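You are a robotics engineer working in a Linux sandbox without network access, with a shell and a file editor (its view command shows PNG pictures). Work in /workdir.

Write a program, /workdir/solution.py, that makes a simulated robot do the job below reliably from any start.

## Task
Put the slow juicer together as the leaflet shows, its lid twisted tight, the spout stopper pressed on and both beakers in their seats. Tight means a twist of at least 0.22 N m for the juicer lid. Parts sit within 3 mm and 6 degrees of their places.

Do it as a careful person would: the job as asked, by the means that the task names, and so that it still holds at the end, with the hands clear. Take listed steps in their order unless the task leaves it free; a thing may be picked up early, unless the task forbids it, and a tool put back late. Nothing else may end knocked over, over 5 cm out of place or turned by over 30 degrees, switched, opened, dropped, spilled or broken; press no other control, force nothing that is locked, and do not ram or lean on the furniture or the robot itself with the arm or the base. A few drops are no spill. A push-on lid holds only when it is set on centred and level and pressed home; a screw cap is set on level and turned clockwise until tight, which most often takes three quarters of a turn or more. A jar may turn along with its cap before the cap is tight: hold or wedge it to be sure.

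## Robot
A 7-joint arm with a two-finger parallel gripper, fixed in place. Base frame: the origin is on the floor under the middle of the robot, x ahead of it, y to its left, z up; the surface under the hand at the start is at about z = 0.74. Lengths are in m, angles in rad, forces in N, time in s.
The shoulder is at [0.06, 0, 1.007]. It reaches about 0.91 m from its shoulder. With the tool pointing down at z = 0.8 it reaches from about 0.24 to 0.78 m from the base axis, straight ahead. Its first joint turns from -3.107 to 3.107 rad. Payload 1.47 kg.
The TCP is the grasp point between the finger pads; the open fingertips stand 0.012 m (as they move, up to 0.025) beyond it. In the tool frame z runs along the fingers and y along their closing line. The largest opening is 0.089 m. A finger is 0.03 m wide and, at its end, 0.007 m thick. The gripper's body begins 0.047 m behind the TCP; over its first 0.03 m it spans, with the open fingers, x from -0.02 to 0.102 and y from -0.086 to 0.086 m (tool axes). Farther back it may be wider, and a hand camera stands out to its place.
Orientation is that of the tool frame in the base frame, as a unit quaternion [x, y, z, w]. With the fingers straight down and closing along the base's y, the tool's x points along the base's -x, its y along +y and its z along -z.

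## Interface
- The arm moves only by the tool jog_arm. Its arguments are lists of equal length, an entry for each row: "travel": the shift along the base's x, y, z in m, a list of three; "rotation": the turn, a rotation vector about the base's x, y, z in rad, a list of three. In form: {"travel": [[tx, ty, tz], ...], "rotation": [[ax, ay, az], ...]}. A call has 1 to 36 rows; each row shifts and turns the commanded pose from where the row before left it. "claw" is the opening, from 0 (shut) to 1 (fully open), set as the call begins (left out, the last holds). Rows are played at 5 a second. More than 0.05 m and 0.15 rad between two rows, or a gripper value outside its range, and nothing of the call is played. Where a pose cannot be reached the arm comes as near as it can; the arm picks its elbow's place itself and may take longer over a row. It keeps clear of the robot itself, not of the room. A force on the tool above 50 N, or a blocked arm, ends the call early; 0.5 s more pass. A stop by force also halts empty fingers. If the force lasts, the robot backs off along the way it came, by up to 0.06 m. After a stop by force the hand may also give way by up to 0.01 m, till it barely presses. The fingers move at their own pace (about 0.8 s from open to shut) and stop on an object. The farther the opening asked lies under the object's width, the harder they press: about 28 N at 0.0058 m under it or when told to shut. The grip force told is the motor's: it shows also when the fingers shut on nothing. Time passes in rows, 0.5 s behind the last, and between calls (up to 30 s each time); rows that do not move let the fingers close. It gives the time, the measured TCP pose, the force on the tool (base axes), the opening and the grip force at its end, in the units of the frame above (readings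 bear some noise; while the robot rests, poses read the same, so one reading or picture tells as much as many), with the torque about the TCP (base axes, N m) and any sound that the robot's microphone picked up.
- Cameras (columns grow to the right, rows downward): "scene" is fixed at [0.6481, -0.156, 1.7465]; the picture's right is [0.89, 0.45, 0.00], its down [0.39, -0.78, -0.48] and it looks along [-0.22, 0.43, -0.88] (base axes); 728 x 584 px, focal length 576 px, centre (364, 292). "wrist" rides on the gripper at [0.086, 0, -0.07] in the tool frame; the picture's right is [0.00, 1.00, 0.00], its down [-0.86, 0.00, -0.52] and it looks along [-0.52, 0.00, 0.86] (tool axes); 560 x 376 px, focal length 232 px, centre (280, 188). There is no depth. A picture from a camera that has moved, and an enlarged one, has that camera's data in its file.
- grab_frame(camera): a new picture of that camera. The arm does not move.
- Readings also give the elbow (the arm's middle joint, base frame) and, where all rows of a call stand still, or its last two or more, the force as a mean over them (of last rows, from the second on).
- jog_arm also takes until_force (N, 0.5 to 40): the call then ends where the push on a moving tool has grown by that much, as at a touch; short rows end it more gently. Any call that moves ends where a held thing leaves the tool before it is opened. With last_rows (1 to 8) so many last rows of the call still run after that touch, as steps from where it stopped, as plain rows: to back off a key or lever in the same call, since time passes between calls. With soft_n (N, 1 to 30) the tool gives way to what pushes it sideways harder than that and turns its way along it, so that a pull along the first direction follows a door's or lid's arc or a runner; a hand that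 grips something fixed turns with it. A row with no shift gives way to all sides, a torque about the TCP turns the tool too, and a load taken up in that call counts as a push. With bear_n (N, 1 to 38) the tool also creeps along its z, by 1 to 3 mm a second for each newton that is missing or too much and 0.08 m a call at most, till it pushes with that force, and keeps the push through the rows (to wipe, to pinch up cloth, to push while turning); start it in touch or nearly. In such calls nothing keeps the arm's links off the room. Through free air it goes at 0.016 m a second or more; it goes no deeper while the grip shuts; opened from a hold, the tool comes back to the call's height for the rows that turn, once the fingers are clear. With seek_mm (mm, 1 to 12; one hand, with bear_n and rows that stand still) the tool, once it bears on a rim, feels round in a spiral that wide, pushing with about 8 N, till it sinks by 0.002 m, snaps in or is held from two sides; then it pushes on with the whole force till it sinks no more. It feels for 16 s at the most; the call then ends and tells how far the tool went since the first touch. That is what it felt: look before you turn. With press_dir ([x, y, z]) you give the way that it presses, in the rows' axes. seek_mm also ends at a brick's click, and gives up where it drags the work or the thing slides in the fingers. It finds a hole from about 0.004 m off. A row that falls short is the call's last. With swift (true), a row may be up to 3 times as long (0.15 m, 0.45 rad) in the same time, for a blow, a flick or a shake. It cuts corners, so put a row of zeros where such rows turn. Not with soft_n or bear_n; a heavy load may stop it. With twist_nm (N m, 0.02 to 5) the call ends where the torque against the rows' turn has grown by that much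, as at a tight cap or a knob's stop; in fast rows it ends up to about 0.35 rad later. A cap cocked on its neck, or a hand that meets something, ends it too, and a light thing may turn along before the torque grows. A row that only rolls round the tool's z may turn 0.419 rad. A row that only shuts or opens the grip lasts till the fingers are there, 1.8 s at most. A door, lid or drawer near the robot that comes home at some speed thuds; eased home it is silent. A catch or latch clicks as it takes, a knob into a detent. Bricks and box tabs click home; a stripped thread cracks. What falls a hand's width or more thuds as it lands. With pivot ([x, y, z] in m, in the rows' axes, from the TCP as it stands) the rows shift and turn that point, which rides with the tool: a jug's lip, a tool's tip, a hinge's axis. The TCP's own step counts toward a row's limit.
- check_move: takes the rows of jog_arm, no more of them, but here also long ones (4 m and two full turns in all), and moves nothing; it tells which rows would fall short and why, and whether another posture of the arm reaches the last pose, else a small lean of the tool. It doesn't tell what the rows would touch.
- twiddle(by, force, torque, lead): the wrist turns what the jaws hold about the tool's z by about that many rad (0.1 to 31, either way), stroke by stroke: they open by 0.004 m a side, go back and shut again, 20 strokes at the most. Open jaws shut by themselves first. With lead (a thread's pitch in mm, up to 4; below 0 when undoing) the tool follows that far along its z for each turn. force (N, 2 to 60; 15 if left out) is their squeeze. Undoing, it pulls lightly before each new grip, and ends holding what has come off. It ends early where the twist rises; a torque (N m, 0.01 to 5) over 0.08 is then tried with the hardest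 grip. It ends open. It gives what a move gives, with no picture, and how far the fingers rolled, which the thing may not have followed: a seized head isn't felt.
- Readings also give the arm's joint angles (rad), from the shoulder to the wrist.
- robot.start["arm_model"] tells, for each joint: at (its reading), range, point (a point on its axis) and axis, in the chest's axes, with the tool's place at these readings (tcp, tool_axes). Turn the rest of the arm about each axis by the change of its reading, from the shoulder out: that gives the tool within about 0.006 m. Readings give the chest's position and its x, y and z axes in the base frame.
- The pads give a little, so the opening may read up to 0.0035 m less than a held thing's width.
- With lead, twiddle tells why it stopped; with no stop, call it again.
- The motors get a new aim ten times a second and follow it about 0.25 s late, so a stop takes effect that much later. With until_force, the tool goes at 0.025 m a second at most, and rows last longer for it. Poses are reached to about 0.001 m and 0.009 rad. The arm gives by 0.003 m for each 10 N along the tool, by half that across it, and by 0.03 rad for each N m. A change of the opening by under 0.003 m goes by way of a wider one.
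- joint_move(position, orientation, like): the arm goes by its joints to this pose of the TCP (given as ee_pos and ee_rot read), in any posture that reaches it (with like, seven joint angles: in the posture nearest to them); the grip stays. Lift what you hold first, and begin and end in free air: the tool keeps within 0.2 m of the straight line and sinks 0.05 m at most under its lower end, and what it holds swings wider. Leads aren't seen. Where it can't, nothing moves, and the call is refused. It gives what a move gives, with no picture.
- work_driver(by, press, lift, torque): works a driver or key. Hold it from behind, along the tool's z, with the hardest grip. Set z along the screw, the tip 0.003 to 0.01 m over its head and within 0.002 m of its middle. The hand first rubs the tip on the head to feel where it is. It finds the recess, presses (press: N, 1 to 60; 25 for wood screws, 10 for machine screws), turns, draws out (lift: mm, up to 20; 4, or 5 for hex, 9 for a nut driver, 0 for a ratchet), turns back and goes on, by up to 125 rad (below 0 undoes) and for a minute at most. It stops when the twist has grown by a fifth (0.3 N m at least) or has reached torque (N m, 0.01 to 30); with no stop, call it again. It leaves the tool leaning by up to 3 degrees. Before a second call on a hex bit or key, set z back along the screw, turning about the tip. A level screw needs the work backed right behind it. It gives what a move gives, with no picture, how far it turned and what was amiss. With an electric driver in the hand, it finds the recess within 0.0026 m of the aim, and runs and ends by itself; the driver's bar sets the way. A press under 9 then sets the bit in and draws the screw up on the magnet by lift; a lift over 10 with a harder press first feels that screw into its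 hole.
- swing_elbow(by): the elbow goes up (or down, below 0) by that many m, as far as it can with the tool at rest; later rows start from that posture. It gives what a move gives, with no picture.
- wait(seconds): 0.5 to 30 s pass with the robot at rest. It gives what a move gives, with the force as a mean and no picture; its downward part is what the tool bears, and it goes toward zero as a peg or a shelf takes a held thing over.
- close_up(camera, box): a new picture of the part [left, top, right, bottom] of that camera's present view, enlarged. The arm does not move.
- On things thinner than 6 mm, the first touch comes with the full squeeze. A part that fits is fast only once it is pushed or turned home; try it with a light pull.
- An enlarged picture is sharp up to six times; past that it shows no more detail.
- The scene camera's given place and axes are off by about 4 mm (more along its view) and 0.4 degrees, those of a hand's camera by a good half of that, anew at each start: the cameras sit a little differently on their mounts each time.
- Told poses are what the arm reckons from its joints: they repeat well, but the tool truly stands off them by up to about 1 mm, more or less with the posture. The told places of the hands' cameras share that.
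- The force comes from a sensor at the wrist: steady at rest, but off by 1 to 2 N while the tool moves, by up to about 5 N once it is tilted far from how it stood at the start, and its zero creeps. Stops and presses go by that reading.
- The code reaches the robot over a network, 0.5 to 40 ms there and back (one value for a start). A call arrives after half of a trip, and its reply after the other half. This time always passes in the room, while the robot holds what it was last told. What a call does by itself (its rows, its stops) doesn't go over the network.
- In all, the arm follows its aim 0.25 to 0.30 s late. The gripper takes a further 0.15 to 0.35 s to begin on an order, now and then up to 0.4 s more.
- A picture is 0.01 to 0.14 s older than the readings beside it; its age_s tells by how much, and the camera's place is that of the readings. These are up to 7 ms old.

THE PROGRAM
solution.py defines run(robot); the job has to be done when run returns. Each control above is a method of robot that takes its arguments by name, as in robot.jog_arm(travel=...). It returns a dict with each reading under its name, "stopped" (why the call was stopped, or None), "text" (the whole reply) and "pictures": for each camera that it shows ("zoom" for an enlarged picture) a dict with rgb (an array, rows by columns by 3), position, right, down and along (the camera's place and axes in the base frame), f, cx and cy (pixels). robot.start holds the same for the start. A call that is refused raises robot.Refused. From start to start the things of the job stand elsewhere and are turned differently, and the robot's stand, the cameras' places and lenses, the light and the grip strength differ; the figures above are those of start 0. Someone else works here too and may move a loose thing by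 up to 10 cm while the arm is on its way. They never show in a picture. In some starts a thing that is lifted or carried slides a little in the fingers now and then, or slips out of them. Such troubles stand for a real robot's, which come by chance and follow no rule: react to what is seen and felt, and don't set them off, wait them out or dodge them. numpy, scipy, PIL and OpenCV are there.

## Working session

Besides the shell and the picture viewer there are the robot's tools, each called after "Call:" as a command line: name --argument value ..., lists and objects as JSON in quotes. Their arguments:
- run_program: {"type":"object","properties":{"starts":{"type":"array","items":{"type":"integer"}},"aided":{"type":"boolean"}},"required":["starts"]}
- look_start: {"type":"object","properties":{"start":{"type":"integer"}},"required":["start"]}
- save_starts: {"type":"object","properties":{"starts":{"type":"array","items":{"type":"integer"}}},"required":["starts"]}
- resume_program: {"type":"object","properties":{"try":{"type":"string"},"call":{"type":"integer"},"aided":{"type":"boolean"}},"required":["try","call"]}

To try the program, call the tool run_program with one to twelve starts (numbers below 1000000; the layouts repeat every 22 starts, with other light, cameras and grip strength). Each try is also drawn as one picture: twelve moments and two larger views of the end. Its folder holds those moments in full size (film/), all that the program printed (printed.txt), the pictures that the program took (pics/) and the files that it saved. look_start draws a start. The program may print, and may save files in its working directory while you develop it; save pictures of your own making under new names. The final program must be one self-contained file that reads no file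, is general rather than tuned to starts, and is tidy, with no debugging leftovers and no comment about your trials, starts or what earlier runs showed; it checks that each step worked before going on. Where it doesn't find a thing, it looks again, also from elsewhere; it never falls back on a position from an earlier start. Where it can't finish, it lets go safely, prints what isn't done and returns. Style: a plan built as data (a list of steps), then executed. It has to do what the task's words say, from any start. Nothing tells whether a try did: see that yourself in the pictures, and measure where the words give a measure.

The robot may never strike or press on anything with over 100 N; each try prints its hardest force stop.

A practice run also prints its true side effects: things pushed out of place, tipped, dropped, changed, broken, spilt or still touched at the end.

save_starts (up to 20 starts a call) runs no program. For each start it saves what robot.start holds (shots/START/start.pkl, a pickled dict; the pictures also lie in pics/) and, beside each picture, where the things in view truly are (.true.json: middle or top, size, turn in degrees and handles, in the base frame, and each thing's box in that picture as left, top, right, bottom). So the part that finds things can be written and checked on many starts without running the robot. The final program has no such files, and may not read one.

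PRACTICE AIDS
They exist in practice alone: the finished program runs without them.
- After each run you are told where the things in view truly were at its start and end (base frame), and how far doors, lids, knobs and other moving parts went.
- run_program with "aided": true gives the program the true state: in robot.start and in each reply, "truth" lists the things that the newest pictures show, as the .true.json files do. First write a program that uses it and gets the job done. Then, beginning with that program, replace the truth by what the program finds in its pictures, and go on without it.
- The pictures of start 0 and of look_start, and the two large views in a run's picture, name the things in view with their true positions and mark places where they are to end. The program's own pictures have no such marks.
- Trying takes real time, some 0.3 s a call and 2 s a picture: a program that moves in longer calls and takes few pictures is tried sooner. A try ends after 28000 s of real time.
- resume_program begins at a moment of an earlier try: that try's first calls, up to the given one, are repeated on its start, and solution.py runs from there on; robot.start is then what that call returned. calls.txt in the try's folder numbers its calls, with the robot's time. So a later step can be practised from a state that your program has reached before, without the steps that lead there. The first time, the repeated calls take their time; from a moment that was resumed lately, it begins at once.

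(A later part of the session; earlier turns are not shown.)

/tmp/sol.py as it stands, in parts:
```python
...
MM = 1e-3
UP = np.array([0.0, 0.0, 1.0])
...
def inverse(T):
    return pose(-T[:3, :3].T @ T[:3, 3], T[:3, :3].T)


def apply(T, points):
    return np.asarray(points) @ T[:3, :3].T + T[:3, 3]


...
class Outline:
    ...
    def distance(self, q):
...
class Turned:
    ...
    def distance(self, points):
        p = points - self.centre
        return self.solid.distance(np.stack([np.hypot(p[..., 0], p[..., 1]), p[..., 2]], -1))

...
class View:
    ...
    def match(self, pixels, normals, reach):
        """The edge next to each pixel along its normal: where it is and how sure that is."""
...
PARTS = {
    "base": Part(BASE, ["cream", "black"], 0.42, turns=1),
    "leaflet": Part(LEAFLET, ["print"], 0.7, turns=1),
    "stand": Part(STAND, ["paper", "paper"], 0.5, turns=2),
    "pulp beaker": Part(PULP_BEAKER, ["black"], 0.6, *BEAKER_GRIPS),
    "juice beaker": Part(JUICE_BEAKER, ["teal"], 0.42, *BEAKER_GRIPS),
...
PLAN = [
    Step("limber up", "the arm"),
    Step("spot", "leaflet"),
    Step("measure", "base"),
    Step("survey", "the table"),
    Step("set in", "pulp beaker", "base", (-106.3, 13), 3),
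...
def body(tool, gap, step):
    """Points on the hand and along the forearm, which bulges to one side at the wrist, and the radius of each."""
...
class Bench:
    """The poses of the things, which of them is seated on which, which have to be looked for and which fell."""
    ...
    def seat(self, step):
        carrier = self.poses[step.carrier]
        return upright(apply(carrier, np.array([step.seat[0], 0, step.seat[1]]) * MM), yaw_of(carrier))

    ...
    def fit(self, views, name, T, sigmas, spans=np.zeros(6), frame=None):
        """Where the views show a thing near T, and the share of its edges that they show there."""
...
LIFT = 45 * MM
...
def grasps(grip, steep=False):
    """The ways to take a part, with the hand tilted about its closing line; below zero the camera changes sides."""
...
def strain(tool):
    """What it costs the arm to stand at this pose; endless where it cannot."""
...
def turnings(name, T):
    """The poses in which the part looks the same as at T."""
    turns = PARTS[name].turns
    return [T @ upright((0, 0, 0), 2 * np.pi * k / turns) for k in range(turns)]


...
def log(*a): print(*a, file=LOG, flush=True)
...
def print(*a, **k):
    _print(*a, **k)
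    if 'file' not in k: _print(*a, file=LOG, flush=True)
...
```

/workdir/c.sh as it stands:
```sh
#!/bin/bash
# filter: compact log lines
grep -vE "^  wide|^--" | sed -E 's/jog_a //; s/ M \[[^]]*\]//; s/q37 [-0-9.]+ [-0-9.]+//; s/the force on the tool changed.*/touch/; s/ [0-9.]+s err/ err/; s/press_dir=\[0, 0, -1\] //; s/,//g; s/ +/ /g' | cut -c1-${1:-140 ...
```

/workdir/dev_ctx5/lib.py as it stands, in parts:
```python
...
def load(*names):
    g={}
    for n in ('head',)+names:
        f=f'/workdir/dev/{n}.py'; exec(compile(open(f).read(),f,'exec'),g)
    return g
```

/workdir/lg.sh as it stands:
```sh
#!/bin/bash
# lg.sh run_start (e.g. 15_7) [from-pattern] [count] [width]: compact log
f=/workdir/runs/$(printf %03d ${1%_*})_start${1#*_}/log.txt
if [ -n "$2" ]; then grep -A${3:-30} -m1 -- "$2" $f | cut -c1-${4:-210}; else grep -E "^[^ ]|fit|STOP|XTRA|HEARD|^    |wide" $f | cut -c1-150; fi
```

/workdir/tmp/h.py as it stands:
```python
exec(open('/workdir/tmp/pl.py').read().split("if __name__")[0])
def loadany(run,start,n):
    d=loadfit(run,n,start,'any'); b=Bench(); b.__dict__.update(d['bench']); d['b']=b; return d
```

```bash
cd /workdir; ./lg.sh 21_16 "set in cage call" 24 | ./c.sh 150; cat > tmp/g3.py <<'E'
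exec(open('/workdir/tmp/h.py').read())
st=pickle.load(open('runs/021_start22/state9.pkl','rb')); b=Bench(); b.__dict__.update(st['bench']); step=PLAN[9]; name=step.part
for g in grasps(PARTS[name].grip):
    for T0,rise in ((b.seat(step),step.entry*MM+5*MM),(b.poses[name],LIFT)):
        for T in turnings(name,T0):
            tool=T@g.pose; pts,rad=body(tool,g.opening,5*MM); out=[]
            for sh in (0,.015,.045,.08,.11):
                r={n:(PARTS[n].shape.distance(apply(inverse(P),pts+sh*UP))-rad) for n,P in b.poses.items() if n!=name}
                n=min(r,key=lambda n:r[n].min()); out.append(f"{n[:5]} {r[n].min()*1e3:.0f}@{r[n].argmin()-len(pts) if r[n].argmin()>len(pts)-16 else 'h'}")
            print(round(g.cost,1),'seat' if rise!=LIFT else 'pick',round(strain(tool),1),*out)
E
python tmp/g3.py
```

```text
== 11 set in cage call 226 378.8 395
 #227 t=387.6 n=18 claw=0.19 [685.4 248.0 890.9] F [-0.7 0.1 -0.2] gap 17.1 0.1 
 fit108 cage 0.67 d [0.0 0.1 0.2] [0.0 0.0 0.0] at [698.9 206.9 0.2] err [-0.0 -0.1 0.2] tilt 0/0.0
 #230 t=391.6 n=5 until_force=8 [685.6 248.6 847.7] F [-0.4 0.0 -0.2] gap 17.1 0.1 
 fit109 cage 0.74 d [0.3 -0.0 0.3] [0.0 0.0 0.0] at [699.2 206.9 0.5] err [0.3 -0.1 0.5] tilt 0/0.0
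 #233 t=393.8 n=1 [685.8 247.9 839.2] F [-0.3 0.0 -0.1] gap 17.1 0.2 
 #234 t=395.3 n=5 until_force=5 [685.1 248.1 819.7] F [-0.5 -0.1 -0.4] gap 17.1 0.0 
 #235 t=396.7 n=1 claw=0.00 [685.1 247.9 819.5] F [-0.4 0.0 -0.3] gap 7.3 28.3 
 #236 t=398.0 n=4 [685.6 248.6 864.6] F [-0.4 -0.1 -0.8] gap 7.3 27.9 
 #237 t=402.7 n=20 [336.9 392.7 1054.2] F [-2.1 1.4 -0.2] gap 0.0 21.2 HEARD thud STOP row 18: the held thing left the tool; the command 
set in cage: stopped in row 18: the held thing left the tool
 #238 t=404.0 n=1 claw=0.19 [339.4 390.3 1054.4] F [-0.3 0.1 -0.1] gap 16.8 0.2 
 #239 t=406.4 n=9 [312.8 298.6 1160.3] F [-0.4 0.2 -0.4] gap 16.8 0.0 
 #242 t=412.9 n=22 claw=1.00 [392.6 387.4 1061.0] F [-0.4 0.1 -0.2] gap 88.6 0.1 
 #245 t=418.1 n=18 claw=1.00 [397.1 458.3 1061.3] F [-0.4 0.0 -0.2] gap 88.6 0.1 
 #248 t=423.6 n=19 claw=1.00 [330.2 432.3 1060.7] F [-0.5 0.0 -0.2] gap 88.6 0.0 
 any110 cage merit 0.69 at [371. 424. 149.] tilt 14.4 err [-624.1 217.9 102.3] true tilt 90
 #251 t=438.6 n=36 claw=1.00 [392.2 387.0 1031.8] F [-0.5 0.1 0.0] gap 88.6 0.1 
 #254 t=443.7 n=17 claw=1.00 [396.8 458.4 1031.0] F [-0.4 0.1 -0.3] gap 88.6 0.0 
 #255 swing t=445.0 n=0 by=0.30 [396.8 458.3 1031.3] F [-0.5 0.0 -0.4] gap 88.6 0.0 XTRA out of reach approached as far as the arm can: row 1
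 #258 t=450.6 n=20 claw=1.00 [330.1 432.6 1031.7] F [-0.6 0.0 -0.2] gap 88.6 0.0 
 any111 cage merit 0.59 at [371. 424. 149.] tilt 14.4 err [-623.8 218.3 101.7] true tilt 90
 #261 t=466.7 n=36 claw=1.00 [408.6 308.8 988.6] F [-0.6 0.0 -0.2] gap 88.6 0.1 
 #262 t=467.5 n=1 claw=1.00 [408.9 309.1 973.6] F [-0.4 0.2 -0.3] gap 88.6 0.0 
0.0 seat 0.3 bowl 5@h bowl 20@h bowl 27@h bowl 57@h bowl 86@h
0.0 seat 0.2 bowl 5@h bowl 20@h bowl 27@h bowl 57@h bowl 86@h
0.0 pick inf leafl -36@h leafl -29@h leafl -14@h leafl 3@h leafl 18@h
0.0 pick inf leafl -36@h leafl -29@h leafl -14@h leafl 3@h leafl 18@h
0.3 seat 0.3 bowl 6@h bowl 21@h bowl 29@h bowl 61@h bowl 91@h
0.3 seat 0.3 bowl 7@h bowl 19@h bowl 27@h bowl 57@h bowl 86@h
0.3 pick inf leafl -37@h leafl -29@h leafl -14@h leafl 2@h leafl 17@h
0.3 pick inf leafl -34@h leafl -27@h leafl -12@h leafl 5@h leafl 20@h
1.2 seat 0.4 bowl 8@h bowl 22@h bowl 33@h bowl 65@h bowl 94@h
1.2 seat 0.3 bowl 7@h bowl 17@h bowl 27@h bowl 57@h bowl 86@h
1.2 pick inf leafl -38@h leafl -31@h leafl -15@h leafl 1@h leafl 16@h
1.2 pick inf leafl -35@h leafl -27@h leafl -12@h leafl 4@h leafl 19@h
2.8 seat 0.4 bowl 6@h bowl 18@h bowl 35@h bowl 67@h bowl 94@h
2.8 seat 0.4 bowl 7@h bowl 19@h bowl 31@h bowl 58@h bowl 87@h
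2.8 pick inf leafl -40@h leafl -32@h leafl -18@h leafl -1@h leafl 14@h
2.8 pick inf leafl -36@h leafl -28@h leafl -13@h leafl 3@h leafl 18@h
5.0 seat 0.5 bowl 5@h bowl 18@h bowl 37@h bowl 67@h bowl 93@h
5.0 seat 0.4 bowl 7@h bowl 18@h bowl 33@h bowl 59@h bowl 88@h
5.0 pick inf leafl -43@h leafl -35@h leafl -20@h leafl -3@h leafl 11@h
5.0 pick inf leafl -38@h leafl -30@h leafl -15@h leafl 2@h leafl 16@h
7.8 seat 0.5 bowl 5@h bowl 20@h bowl 40@h bowl 66@h bowl 92@h
7.8 seat 0.6 bowl 6@h bowl 15@h bowl 33@h bowl 60@h bowl 88@h
7.8 pick inf leafl -46@h leafl -38@h leafl -23@h leafl -6@h leafl 8@h
7.8 pick inf leafl -40@h leafl -33@h leafl -18@h leafl -1@h leafl 14@h
```

```bash
cd /workdir; ./lg.sh 21_15 "set in hopper call" 48 | ./c.sh 150 | tail -40; ./lg.sh 21_24 "set in hopper call" 48 | ./c.sh 150 | grep -E "fit|lowered|^set"
```

```text
 #325 t=580.5 n=1 claw=0.00 [15.7 505.3 783.7] F [0.6 0.7 2.2] gap 4.3 26.1 
 #326 t=581.9 n=4 [16.4 504.4 828.0] F [0.3 0.1 -0.6] gap 4.3 25.8 
 #327 t=586.9 n=21 [432.7 400.7 1070.4] F [0.2 0.2 -0.5] gap 4.3 26.1 
 fit143 hopper 0.36 d [-0.0 -0.1 1.8] [0.0 0.0 0.1] at [458.7 361.8 284.6] err [0.6 -2.4 -0.4] tilt 1/0.4
 fit144 hopper 0.58 d [0.0 -0.1 3.0] [0.6 -2.2 1.7] at [457.3 360.3 283.3] err [-0.5 -3.9 -1.7] tilt 1/0.9
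 fit145 base 0.62 d [-0.3 -0.0 0.0] [-0.0 0.0 -1.4] at [458.1 362.6 -0.0] err [-0.9 0.7 0.5] tilt 0/0.0 yaw -51.0/-51.8
 #330 t=594.3 n=8 until_force=8 [431.0 402.5 1052.0] F [0.4 0.3 -0.5] gap 4.3 26.0 
 fit146 hopper 0.59 d [-0.0 -0.1 0.2] [0.0 -0.0 0.2] at [458.0 363.2 266.3] err [-0.1 -3.8 -1.7] tilt 1/0.2
 fit147 hopper 0.59 d [0.1 -0.1 -0.7] [0.4 0.2 -0.2] at [457.7 364.1 266.7] err [-0.2 -3.0 -1.3] tilt 1/0.3
 fit148 lid 0.57 d [-0.4 0.6 -0.1] [-0.0 0.0 0.0] at [457.9 363.2 161.5] err [-1.1 0.2 -0.5] tilt 0/0.0
 #333 t=597.0 n=1 [431.0 402.8 1052.8] F [0.1 0.4 -0.2] gap 4.3 26.3 
 #334 t=598.7 n=12 until_force=4 [431.0 403.1 1046.3] F [0.2 0.3 -0.3] gap 4.3 26.3 STOP row 6: touch
 lowered 13.53
 fit149 hopper 0.60 d [0.0 -0.1 -0.3] [0.0 0.0 -0.1] at [457.5 364.3 260.5] err [-0.4 -2.7 -2.5] tilt 1/0.3
 fit150 hopper 0.80 d [-1.2 -0.8 -3.0] [-0.4 2.6 -2.5] at [457.3 366.9 262.2] err [-0.8 -0.1 -0.8] tilt 1/0.2
 #337 t=607.4 n=32 bear_n=3 [431.0 403.3 1045.0] F [0.0 -0.2 2.7] gap 4.3 26.5 
 #338 t=608.7 n=10 until_force=4 [430.7 403.6 1044.5] F [0.4 0.2 1.0] gap 4.3 26.1 STOP row 4: touch
 lowered 14.3
 fit151 hopper 0.72 d [-0.0 0.0 0.2] [-0.0 0.0 0.1] at [457.3 367.0 261.2] err [-0.9 0.0 -0.8] tilt 1/0.5
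 fit152 hopper 0.85 d [0.1 -0.3 -0.7] [-0.7 0.2 -0.2] at [457.2 367.6 262.0] err [-1.1 0.8 0.0] tilt 1/1.0
 #341 t=617.6 n=32 bear_n=3 [430.2 403.9 1044.8] F [0.4 0.3 2.8] gap 4.3 26.1 
 #342 t=618.8 n=10 until_force=4 [430.2 404.1 1044.6] F [0.7 -0.2 1.5] gap 4.3 25.9 STOP row 3: touch
 lowered 14.84
 fit153 hopper 0.85 d [0.0 -0.1 -0.2] [-0.0 -0.0 -0.1] at [457.1 366.8 262.1] err [-1.2 0.2 0.1] tilt 1/1.1
 fit154 hopper 0.86 d [-0.0 -0.1 -0.1] [-0.1 -0.1 -0.0] at [457.1 366.8 262.0] err [-1.2 0.1 0.0] tilt 1/1.2
 #345 t=627.7 n=32 bear_n=3 [430.9 402.9 1044.5] F [0.1 -0.2 2.7] gap 4.3 26.7 
set in hopper: the hopper does not go into its seat
 #346 t=628.7 n=2 [431.6 402.8 1051.2] F [0.2 0.2 -0.5] gap 4.3 26.3 
 #347 t=631.2 n=9 [426.2 393.9 1070.0] F [0.4 0.2 -0.2] gap 4.3 26.8 
 fit155 hopper 0.55 d [-0.1 -0.2 1.3] [0.1 -0.1 0.2] at [457.6 363.2 284.4] err [-0.3 0.1 -0.6] tilt 1/0.4
 fit156 hopper 0.84 d [-0.1 -0.0 -0.0] [0.9 0.1 0.2] at [456.9 364.1 285.1] err [-0.9 0.8 0.1] tilt 1/1.2
 fit157 base 0.66 d [-0.3 0.1 -0.1] [-0.0 0.0 1.0] at [458.0 362.9 -0.2] err [-1.1 1.0 0.3] tilt 0/0.0 yaw -51.0/-50.8
 #350 t=638.8 n=8 until_force=8 [426.5 394.5 1050.0] F [0.2 0.3 -0.2] gap 4.3 26.4 
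 fit158 hopper 0.71 d [-0.0 -0.1 0.5] [0.1 0.0 0.2] at [457.5 364.1 266.0] err [-0.5 0.0 0.0] tilt 1/0.3
 fit159 hopper 0.83 d [-0.0 0.1 0.1] [0.6 -0.0 0.0] at [457.1 364.4 266.1] err [-0.7 0.2 0.1] tilt 1/0.7
 fit160 lid 0.59 d [0.0 -0.3 0.1] [-0.0 0.0 0.0] at [457.8 363.3 161.5] err [-1.1 0.3 -0.5] tilt 0/0.0
 #353 t=641.7 n=1 [426.2 394.8 1050.1] F [0.6 0.2 -0.1] gap 4.3 25.9 
 #354 t=644.4 n=12 until_force=4 [426.0 394.6 1031.8] F [0.6 0.5 1.0] gap 4.3 25.4 STOP row 11: touch
 lowered 1.29
 #355 t=645.8 n=1 claw=0.17 [426.0 394.6 1031.8] F [0.4 0.4 0.3] gap 14.9 0.1 
 fit155 hopper 0.87 d [1.2 0.6 -0.0] [0.0 0.0 0.0] at [80.8 527.8 -0.0] err [1.8 0.8 -0.0] tilt 0/0.0
 fit156 hopper 0.78 d [-0.2 -0.1 -0.1] [0.0 0.0 0.0] at [80.6 527.7 -0.1] err [1.6 0.7 -0.1] tilt 0/0.0
 fit157 hopper 0.28 d [-0.0 0.1 2.3] [0.0 -0.0 0.0] at [477.6 455.0 284.5] err [1.7 3.0 -0.5] tilt 3/0.1
 fit158 hopper 0.47 d [-2.4 -0.2 8.1] [-0.1 -1.4 -1.8] at [476.0 460.2 280.2] err [0.0 8.2 -4.8] tilt 3/0.2
 fit159 base 0.65 d [0.1 -1.4 0.0] [-0.0 0.0 -0.1] at [475.9 453.7 0.5] err [-0.1 -0.2 1.0] tilt 0/0.1 yaw -33.0/-33.2
 fit160 hopper 0.43 d [-0.0 -0.0 -0.1] [-0.0 0.0 -0.0] at [476.2 452.4 267.2] err [0.2 8.4 -4.8] tilt 3/0.1
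 fit161 hopper 0.44 d [0.1 -0.2 -0.4] [-0.2 0.1 0.2] at [476.2 452.0 267.4] err [0.3 8.2 -4.6] tilt 3/0.4
 fit162 lid 0.46 d [0.0 0.8 -0.1] [0.0 0.0 0.0] at [476.0 454.2 161.8] err [0.1 0.2 -0.2] tilt 0/0.1
 lowered 10.17
 fit163 hopper 0.34 d [0.0 0.0 -0.2] [0.0 0.0 0.1] at [476.4 453.1 257.7] err [-0.6 8.1 -4.3] tilt 1/0.1
 fit164 hopper 0.50 d [1.8 0.2 -4.5] [-0.2 0.0 0.9] at [476.5 449.5 260.7] err [-0.3 4.5 -1.3] tilt 1/0.6
 lowered 12.52
 fit165 hopper 0.49 d [-0.0 0.2 -0.5] [-0.0 -0.0 -0.0] at [475.5 449.7 260.0] err [-0.3 3.6 -2.0] tilt 1/0.6
 fit166 hopper 0.60 d [2.0 0.6 -2.7] [0.3 -1.0 -1.2] at [475.5 447.7 261.6] err [-0.4 1.5 -0.5] tilt 1/0.7
 lowered 14.2
 fit167 hopper 0.65 d [0.1 0.1 -0.5] [0.0 0.0 0.2] at [476.0 447.4 261.5] err [-0.8 1.3 -0.5] tilt 1/0.6
 fit168 hopper 0.78 d [0.3 0.5 -1.5] [0.1 0.6 0.3] at [476.2 446.3 262.0] err [-0.8 0.2 -0.0] tilt 1/0.3
set in hopper: the hopper does not go into its seat
 fit169 hopper 0.64 d [-0.0 0.2 0.7] [-0.1 -0.0 0.0] at [475.7 453.9 285.3] err [-0.4 1.0 0.3] tilt 0/0.2
 fit170 hopper 0.74 d [2.9 0.3 0.7] [-0.2 -3.6 -3.8] at [475.2 453.9 285.2] err [-0.8 0.9 0.2] tilt 0/0.1
 fit171 base 0.63 d [-0.4 -0.1 0.0] [0.0 0.0 0.1] at [475.6 453.9 0.5] err [-0.5 -0.1 1.0] tilt 0/0.1 yaw -33.0/-33.1
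 fit172 hopper 0.63 d [-0.0 0.2 0.4] [-0.1 0.0 -0.2] at [475.8 453.9 266.0] err [-0.2 1.0 0.0] tilt 1/0.3
 fit173 hopper 0.74 d [0.1 -0.0 -0.3] [-0.6 0.2 0.1] at [475.7 453.2 266.4] err [-0.2 0.5 0.4] tilt 1/0.7
 fit174 lid 0.46 d [0.5 0.3 -0.1] [0.0 -0.0 0.0] at [476.1 454.7 161.7] err [0.1 0.6 -0.3] tilt 0/0.1
```

```bash
cd /workdir; grep -E "fit[0-9]+ (gate|stand|leaflet) " runs/021_start22/log.txt | ./c.sh 150 | tail -12; cat > tmp/hb.py <<'E'
# collects first in-hand fits of each part -> tmp/hb.pkl index
exec(open('/workdir/tmp/h.py').read())
import re
idx=[]
for f in sorted(glob.glob('runs/01[67]_start*/log.txt')+glob.glob('runs/02[1-9]_start*/log.txt')):
    r=int(f[5:8]); s=f.split('start')[1].split('/')[0]; new=False
    for l in open(f):
        if 'claw=0.00' in l: new=True
        m=re.match(r'  fit(\d+) (\w+(?: beaker)?) ',l)
        if m and new:
            new=False; d=pickle.load(open(f'{f[:-8]}/fit{int(m.group(1)):03d}.pkl','rb'))
            if d['frame'] is not None and d['name'] in d['truth']: idx.append((d['name'],r,int(m.group(1)),s))
pickle.dump(idx,open('tmp/hb.pkl','wb')); print(len(idx))
E
python tmp/hb.py
```

```text
 fit26 gate 0.58 d [-0.0 1.8 0.0] [0.0 0.0 -5.0] at [319.3 375.2 4.0] err [-0.7 2.2 0.0] tilt 0/0.0 yaw -12.0/77.2
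 fit27 gate 0.49 d [12.3 -6.0 -0.1] [0.0 0.0 -5.6] at [318.3 388.4 3.9] err [-1.7 15.4 -0.1] tilt 0/0.0 yaw -12.0/121.6
 fit28 gate 0.50 d [-14.6 -8.8 -0.1] [0.0 0.0 -8.0] at [336.6 381.8 3.9] err [16.6 8.8 -0.1] tilt 0/0.0 yaw -12.0/164.3
 fit29 gate 0.48 d [-12.0 1.3 -0.1] [0.0 0.0 -15.6] at [331.4 381.2 3.9] err [11.4 8.2 -0.1] tilt 0/0.0 yaw -12.0/-158.3
 fit30 gate 0.16 d [-14.8 1.5 0.1] [0.0 0.0 -6.3] at [-30.9 686.1 4.1] err [-350.9 313.1 0.1] tilt 0/0.0 yaw -12.0/137.6
 fit31 gate 0.24 d [10.7 3.0 0.0] [0.0 0.0 8.3] at [-52.1 691.4 4.0] err [-372.1 318.4 0.0] tilt 0/0.0 yaw -12.0/-162.8
 fit32 gate 0.24 d [11.8 0.6 -0.0] [0.0 0.0 -22.7] at [-48.5 686.1 4.0] err [-368.5 313.1 -0.0] tilt 0/0.0 yaw -12.0/-148.8
 fit33 gate 0.27 d [10.5 3.5 -0.1] [0.0 0.0 3.0] at [-36.9 686.2 3.9] err [-356.9 313.2 -0.1] tilt 0/0.0 yaw -12.0/-78.0
 fit34 gate 0.79 d [1.7 -16.3 0.0] [0.0 0.0 3.3] at [593.2 617.2 4.0] err [273.2 244.2 0.0] tilt 0/0.0 yaw -12.0/147.2
 fit35 gate 0.39 d [1.0 -13.7 0.0] [0.0 0.0 7.7] at [581.8 616.4 4.0] err [261.8 243.4 0.0] tilt 0/0.0 yaw -12.0/-163.3
 fit36 gate 0.67 d [-11.2 12.6 -0.0] [0.0 0.0 -6.4] at [601.8 604.6 4.0] err [281.8 231.6 -0.0] tilt 0/0.0 yaw -12.0/-132.4
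 fit37 gate 0.36 d [3.3 14.4 0.1] [0.0 0.0 -21.3] at [599.8 602.0 4.1] err [279.8 229.0 0.1] tilt 0/0.0 yaw -12.0/-102.3
244
```

```bash
cd /workdir && ls && wc -l dev/* && cat build.sh
```

```text
build.sh
c.sh
dev
dev_ctx3a
dev_ctx4
dev_ctx5
lg.sh
lint.py
mont.py
pics
runs
shots
solution.py
start0
sub.py
tmp
    25 dev/aid.py
   216 dev/arm.py
   100 dev/bench.py
    30 dev/drop.py
   269 dev/geom.py
    10 dev/head.py
   189 dev/hunt.py
   469 dev/job.py
    35 dev/lay.py
     6 dev/lib.py
    41 dev/off.py
    56 dev/parts.py
    65 dev/plan.py
    61 dev/spy.py
   202 dev/vision.py
   200 dev/ways.py
    36 dev/x0.py
    26 dev/x1.py
  2036 total
#!/bin/bash
# usage: build.sh            -> final build ;  build.sh dev [RESUME_STATE|-] [LASTSTEP] -> logging build
cd /workdir/dev; cat head.py geom.py vision.py parts.py plan.py arm.py bench.py hunt.py ways.py job.py > /tmp/sol.py
if [ "$1" = dev ]; then cat spy.py aid.py >> /tmp/sol.py; r=None; [ -n "$2" ] && [ "$2" != - ] && r="'$(realpath /workdir/$2)'"; echo "RESUME = $r; LASTSTEP = ${3:-99}" >> /tmp/sol.py
else sed -i '/self\.note(/d' /tmp/sol.py; fi
cp /tmp/sol.py /workdir/solution.py; python /workdir/lint.py; wc -l /workdir/solution.py
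```

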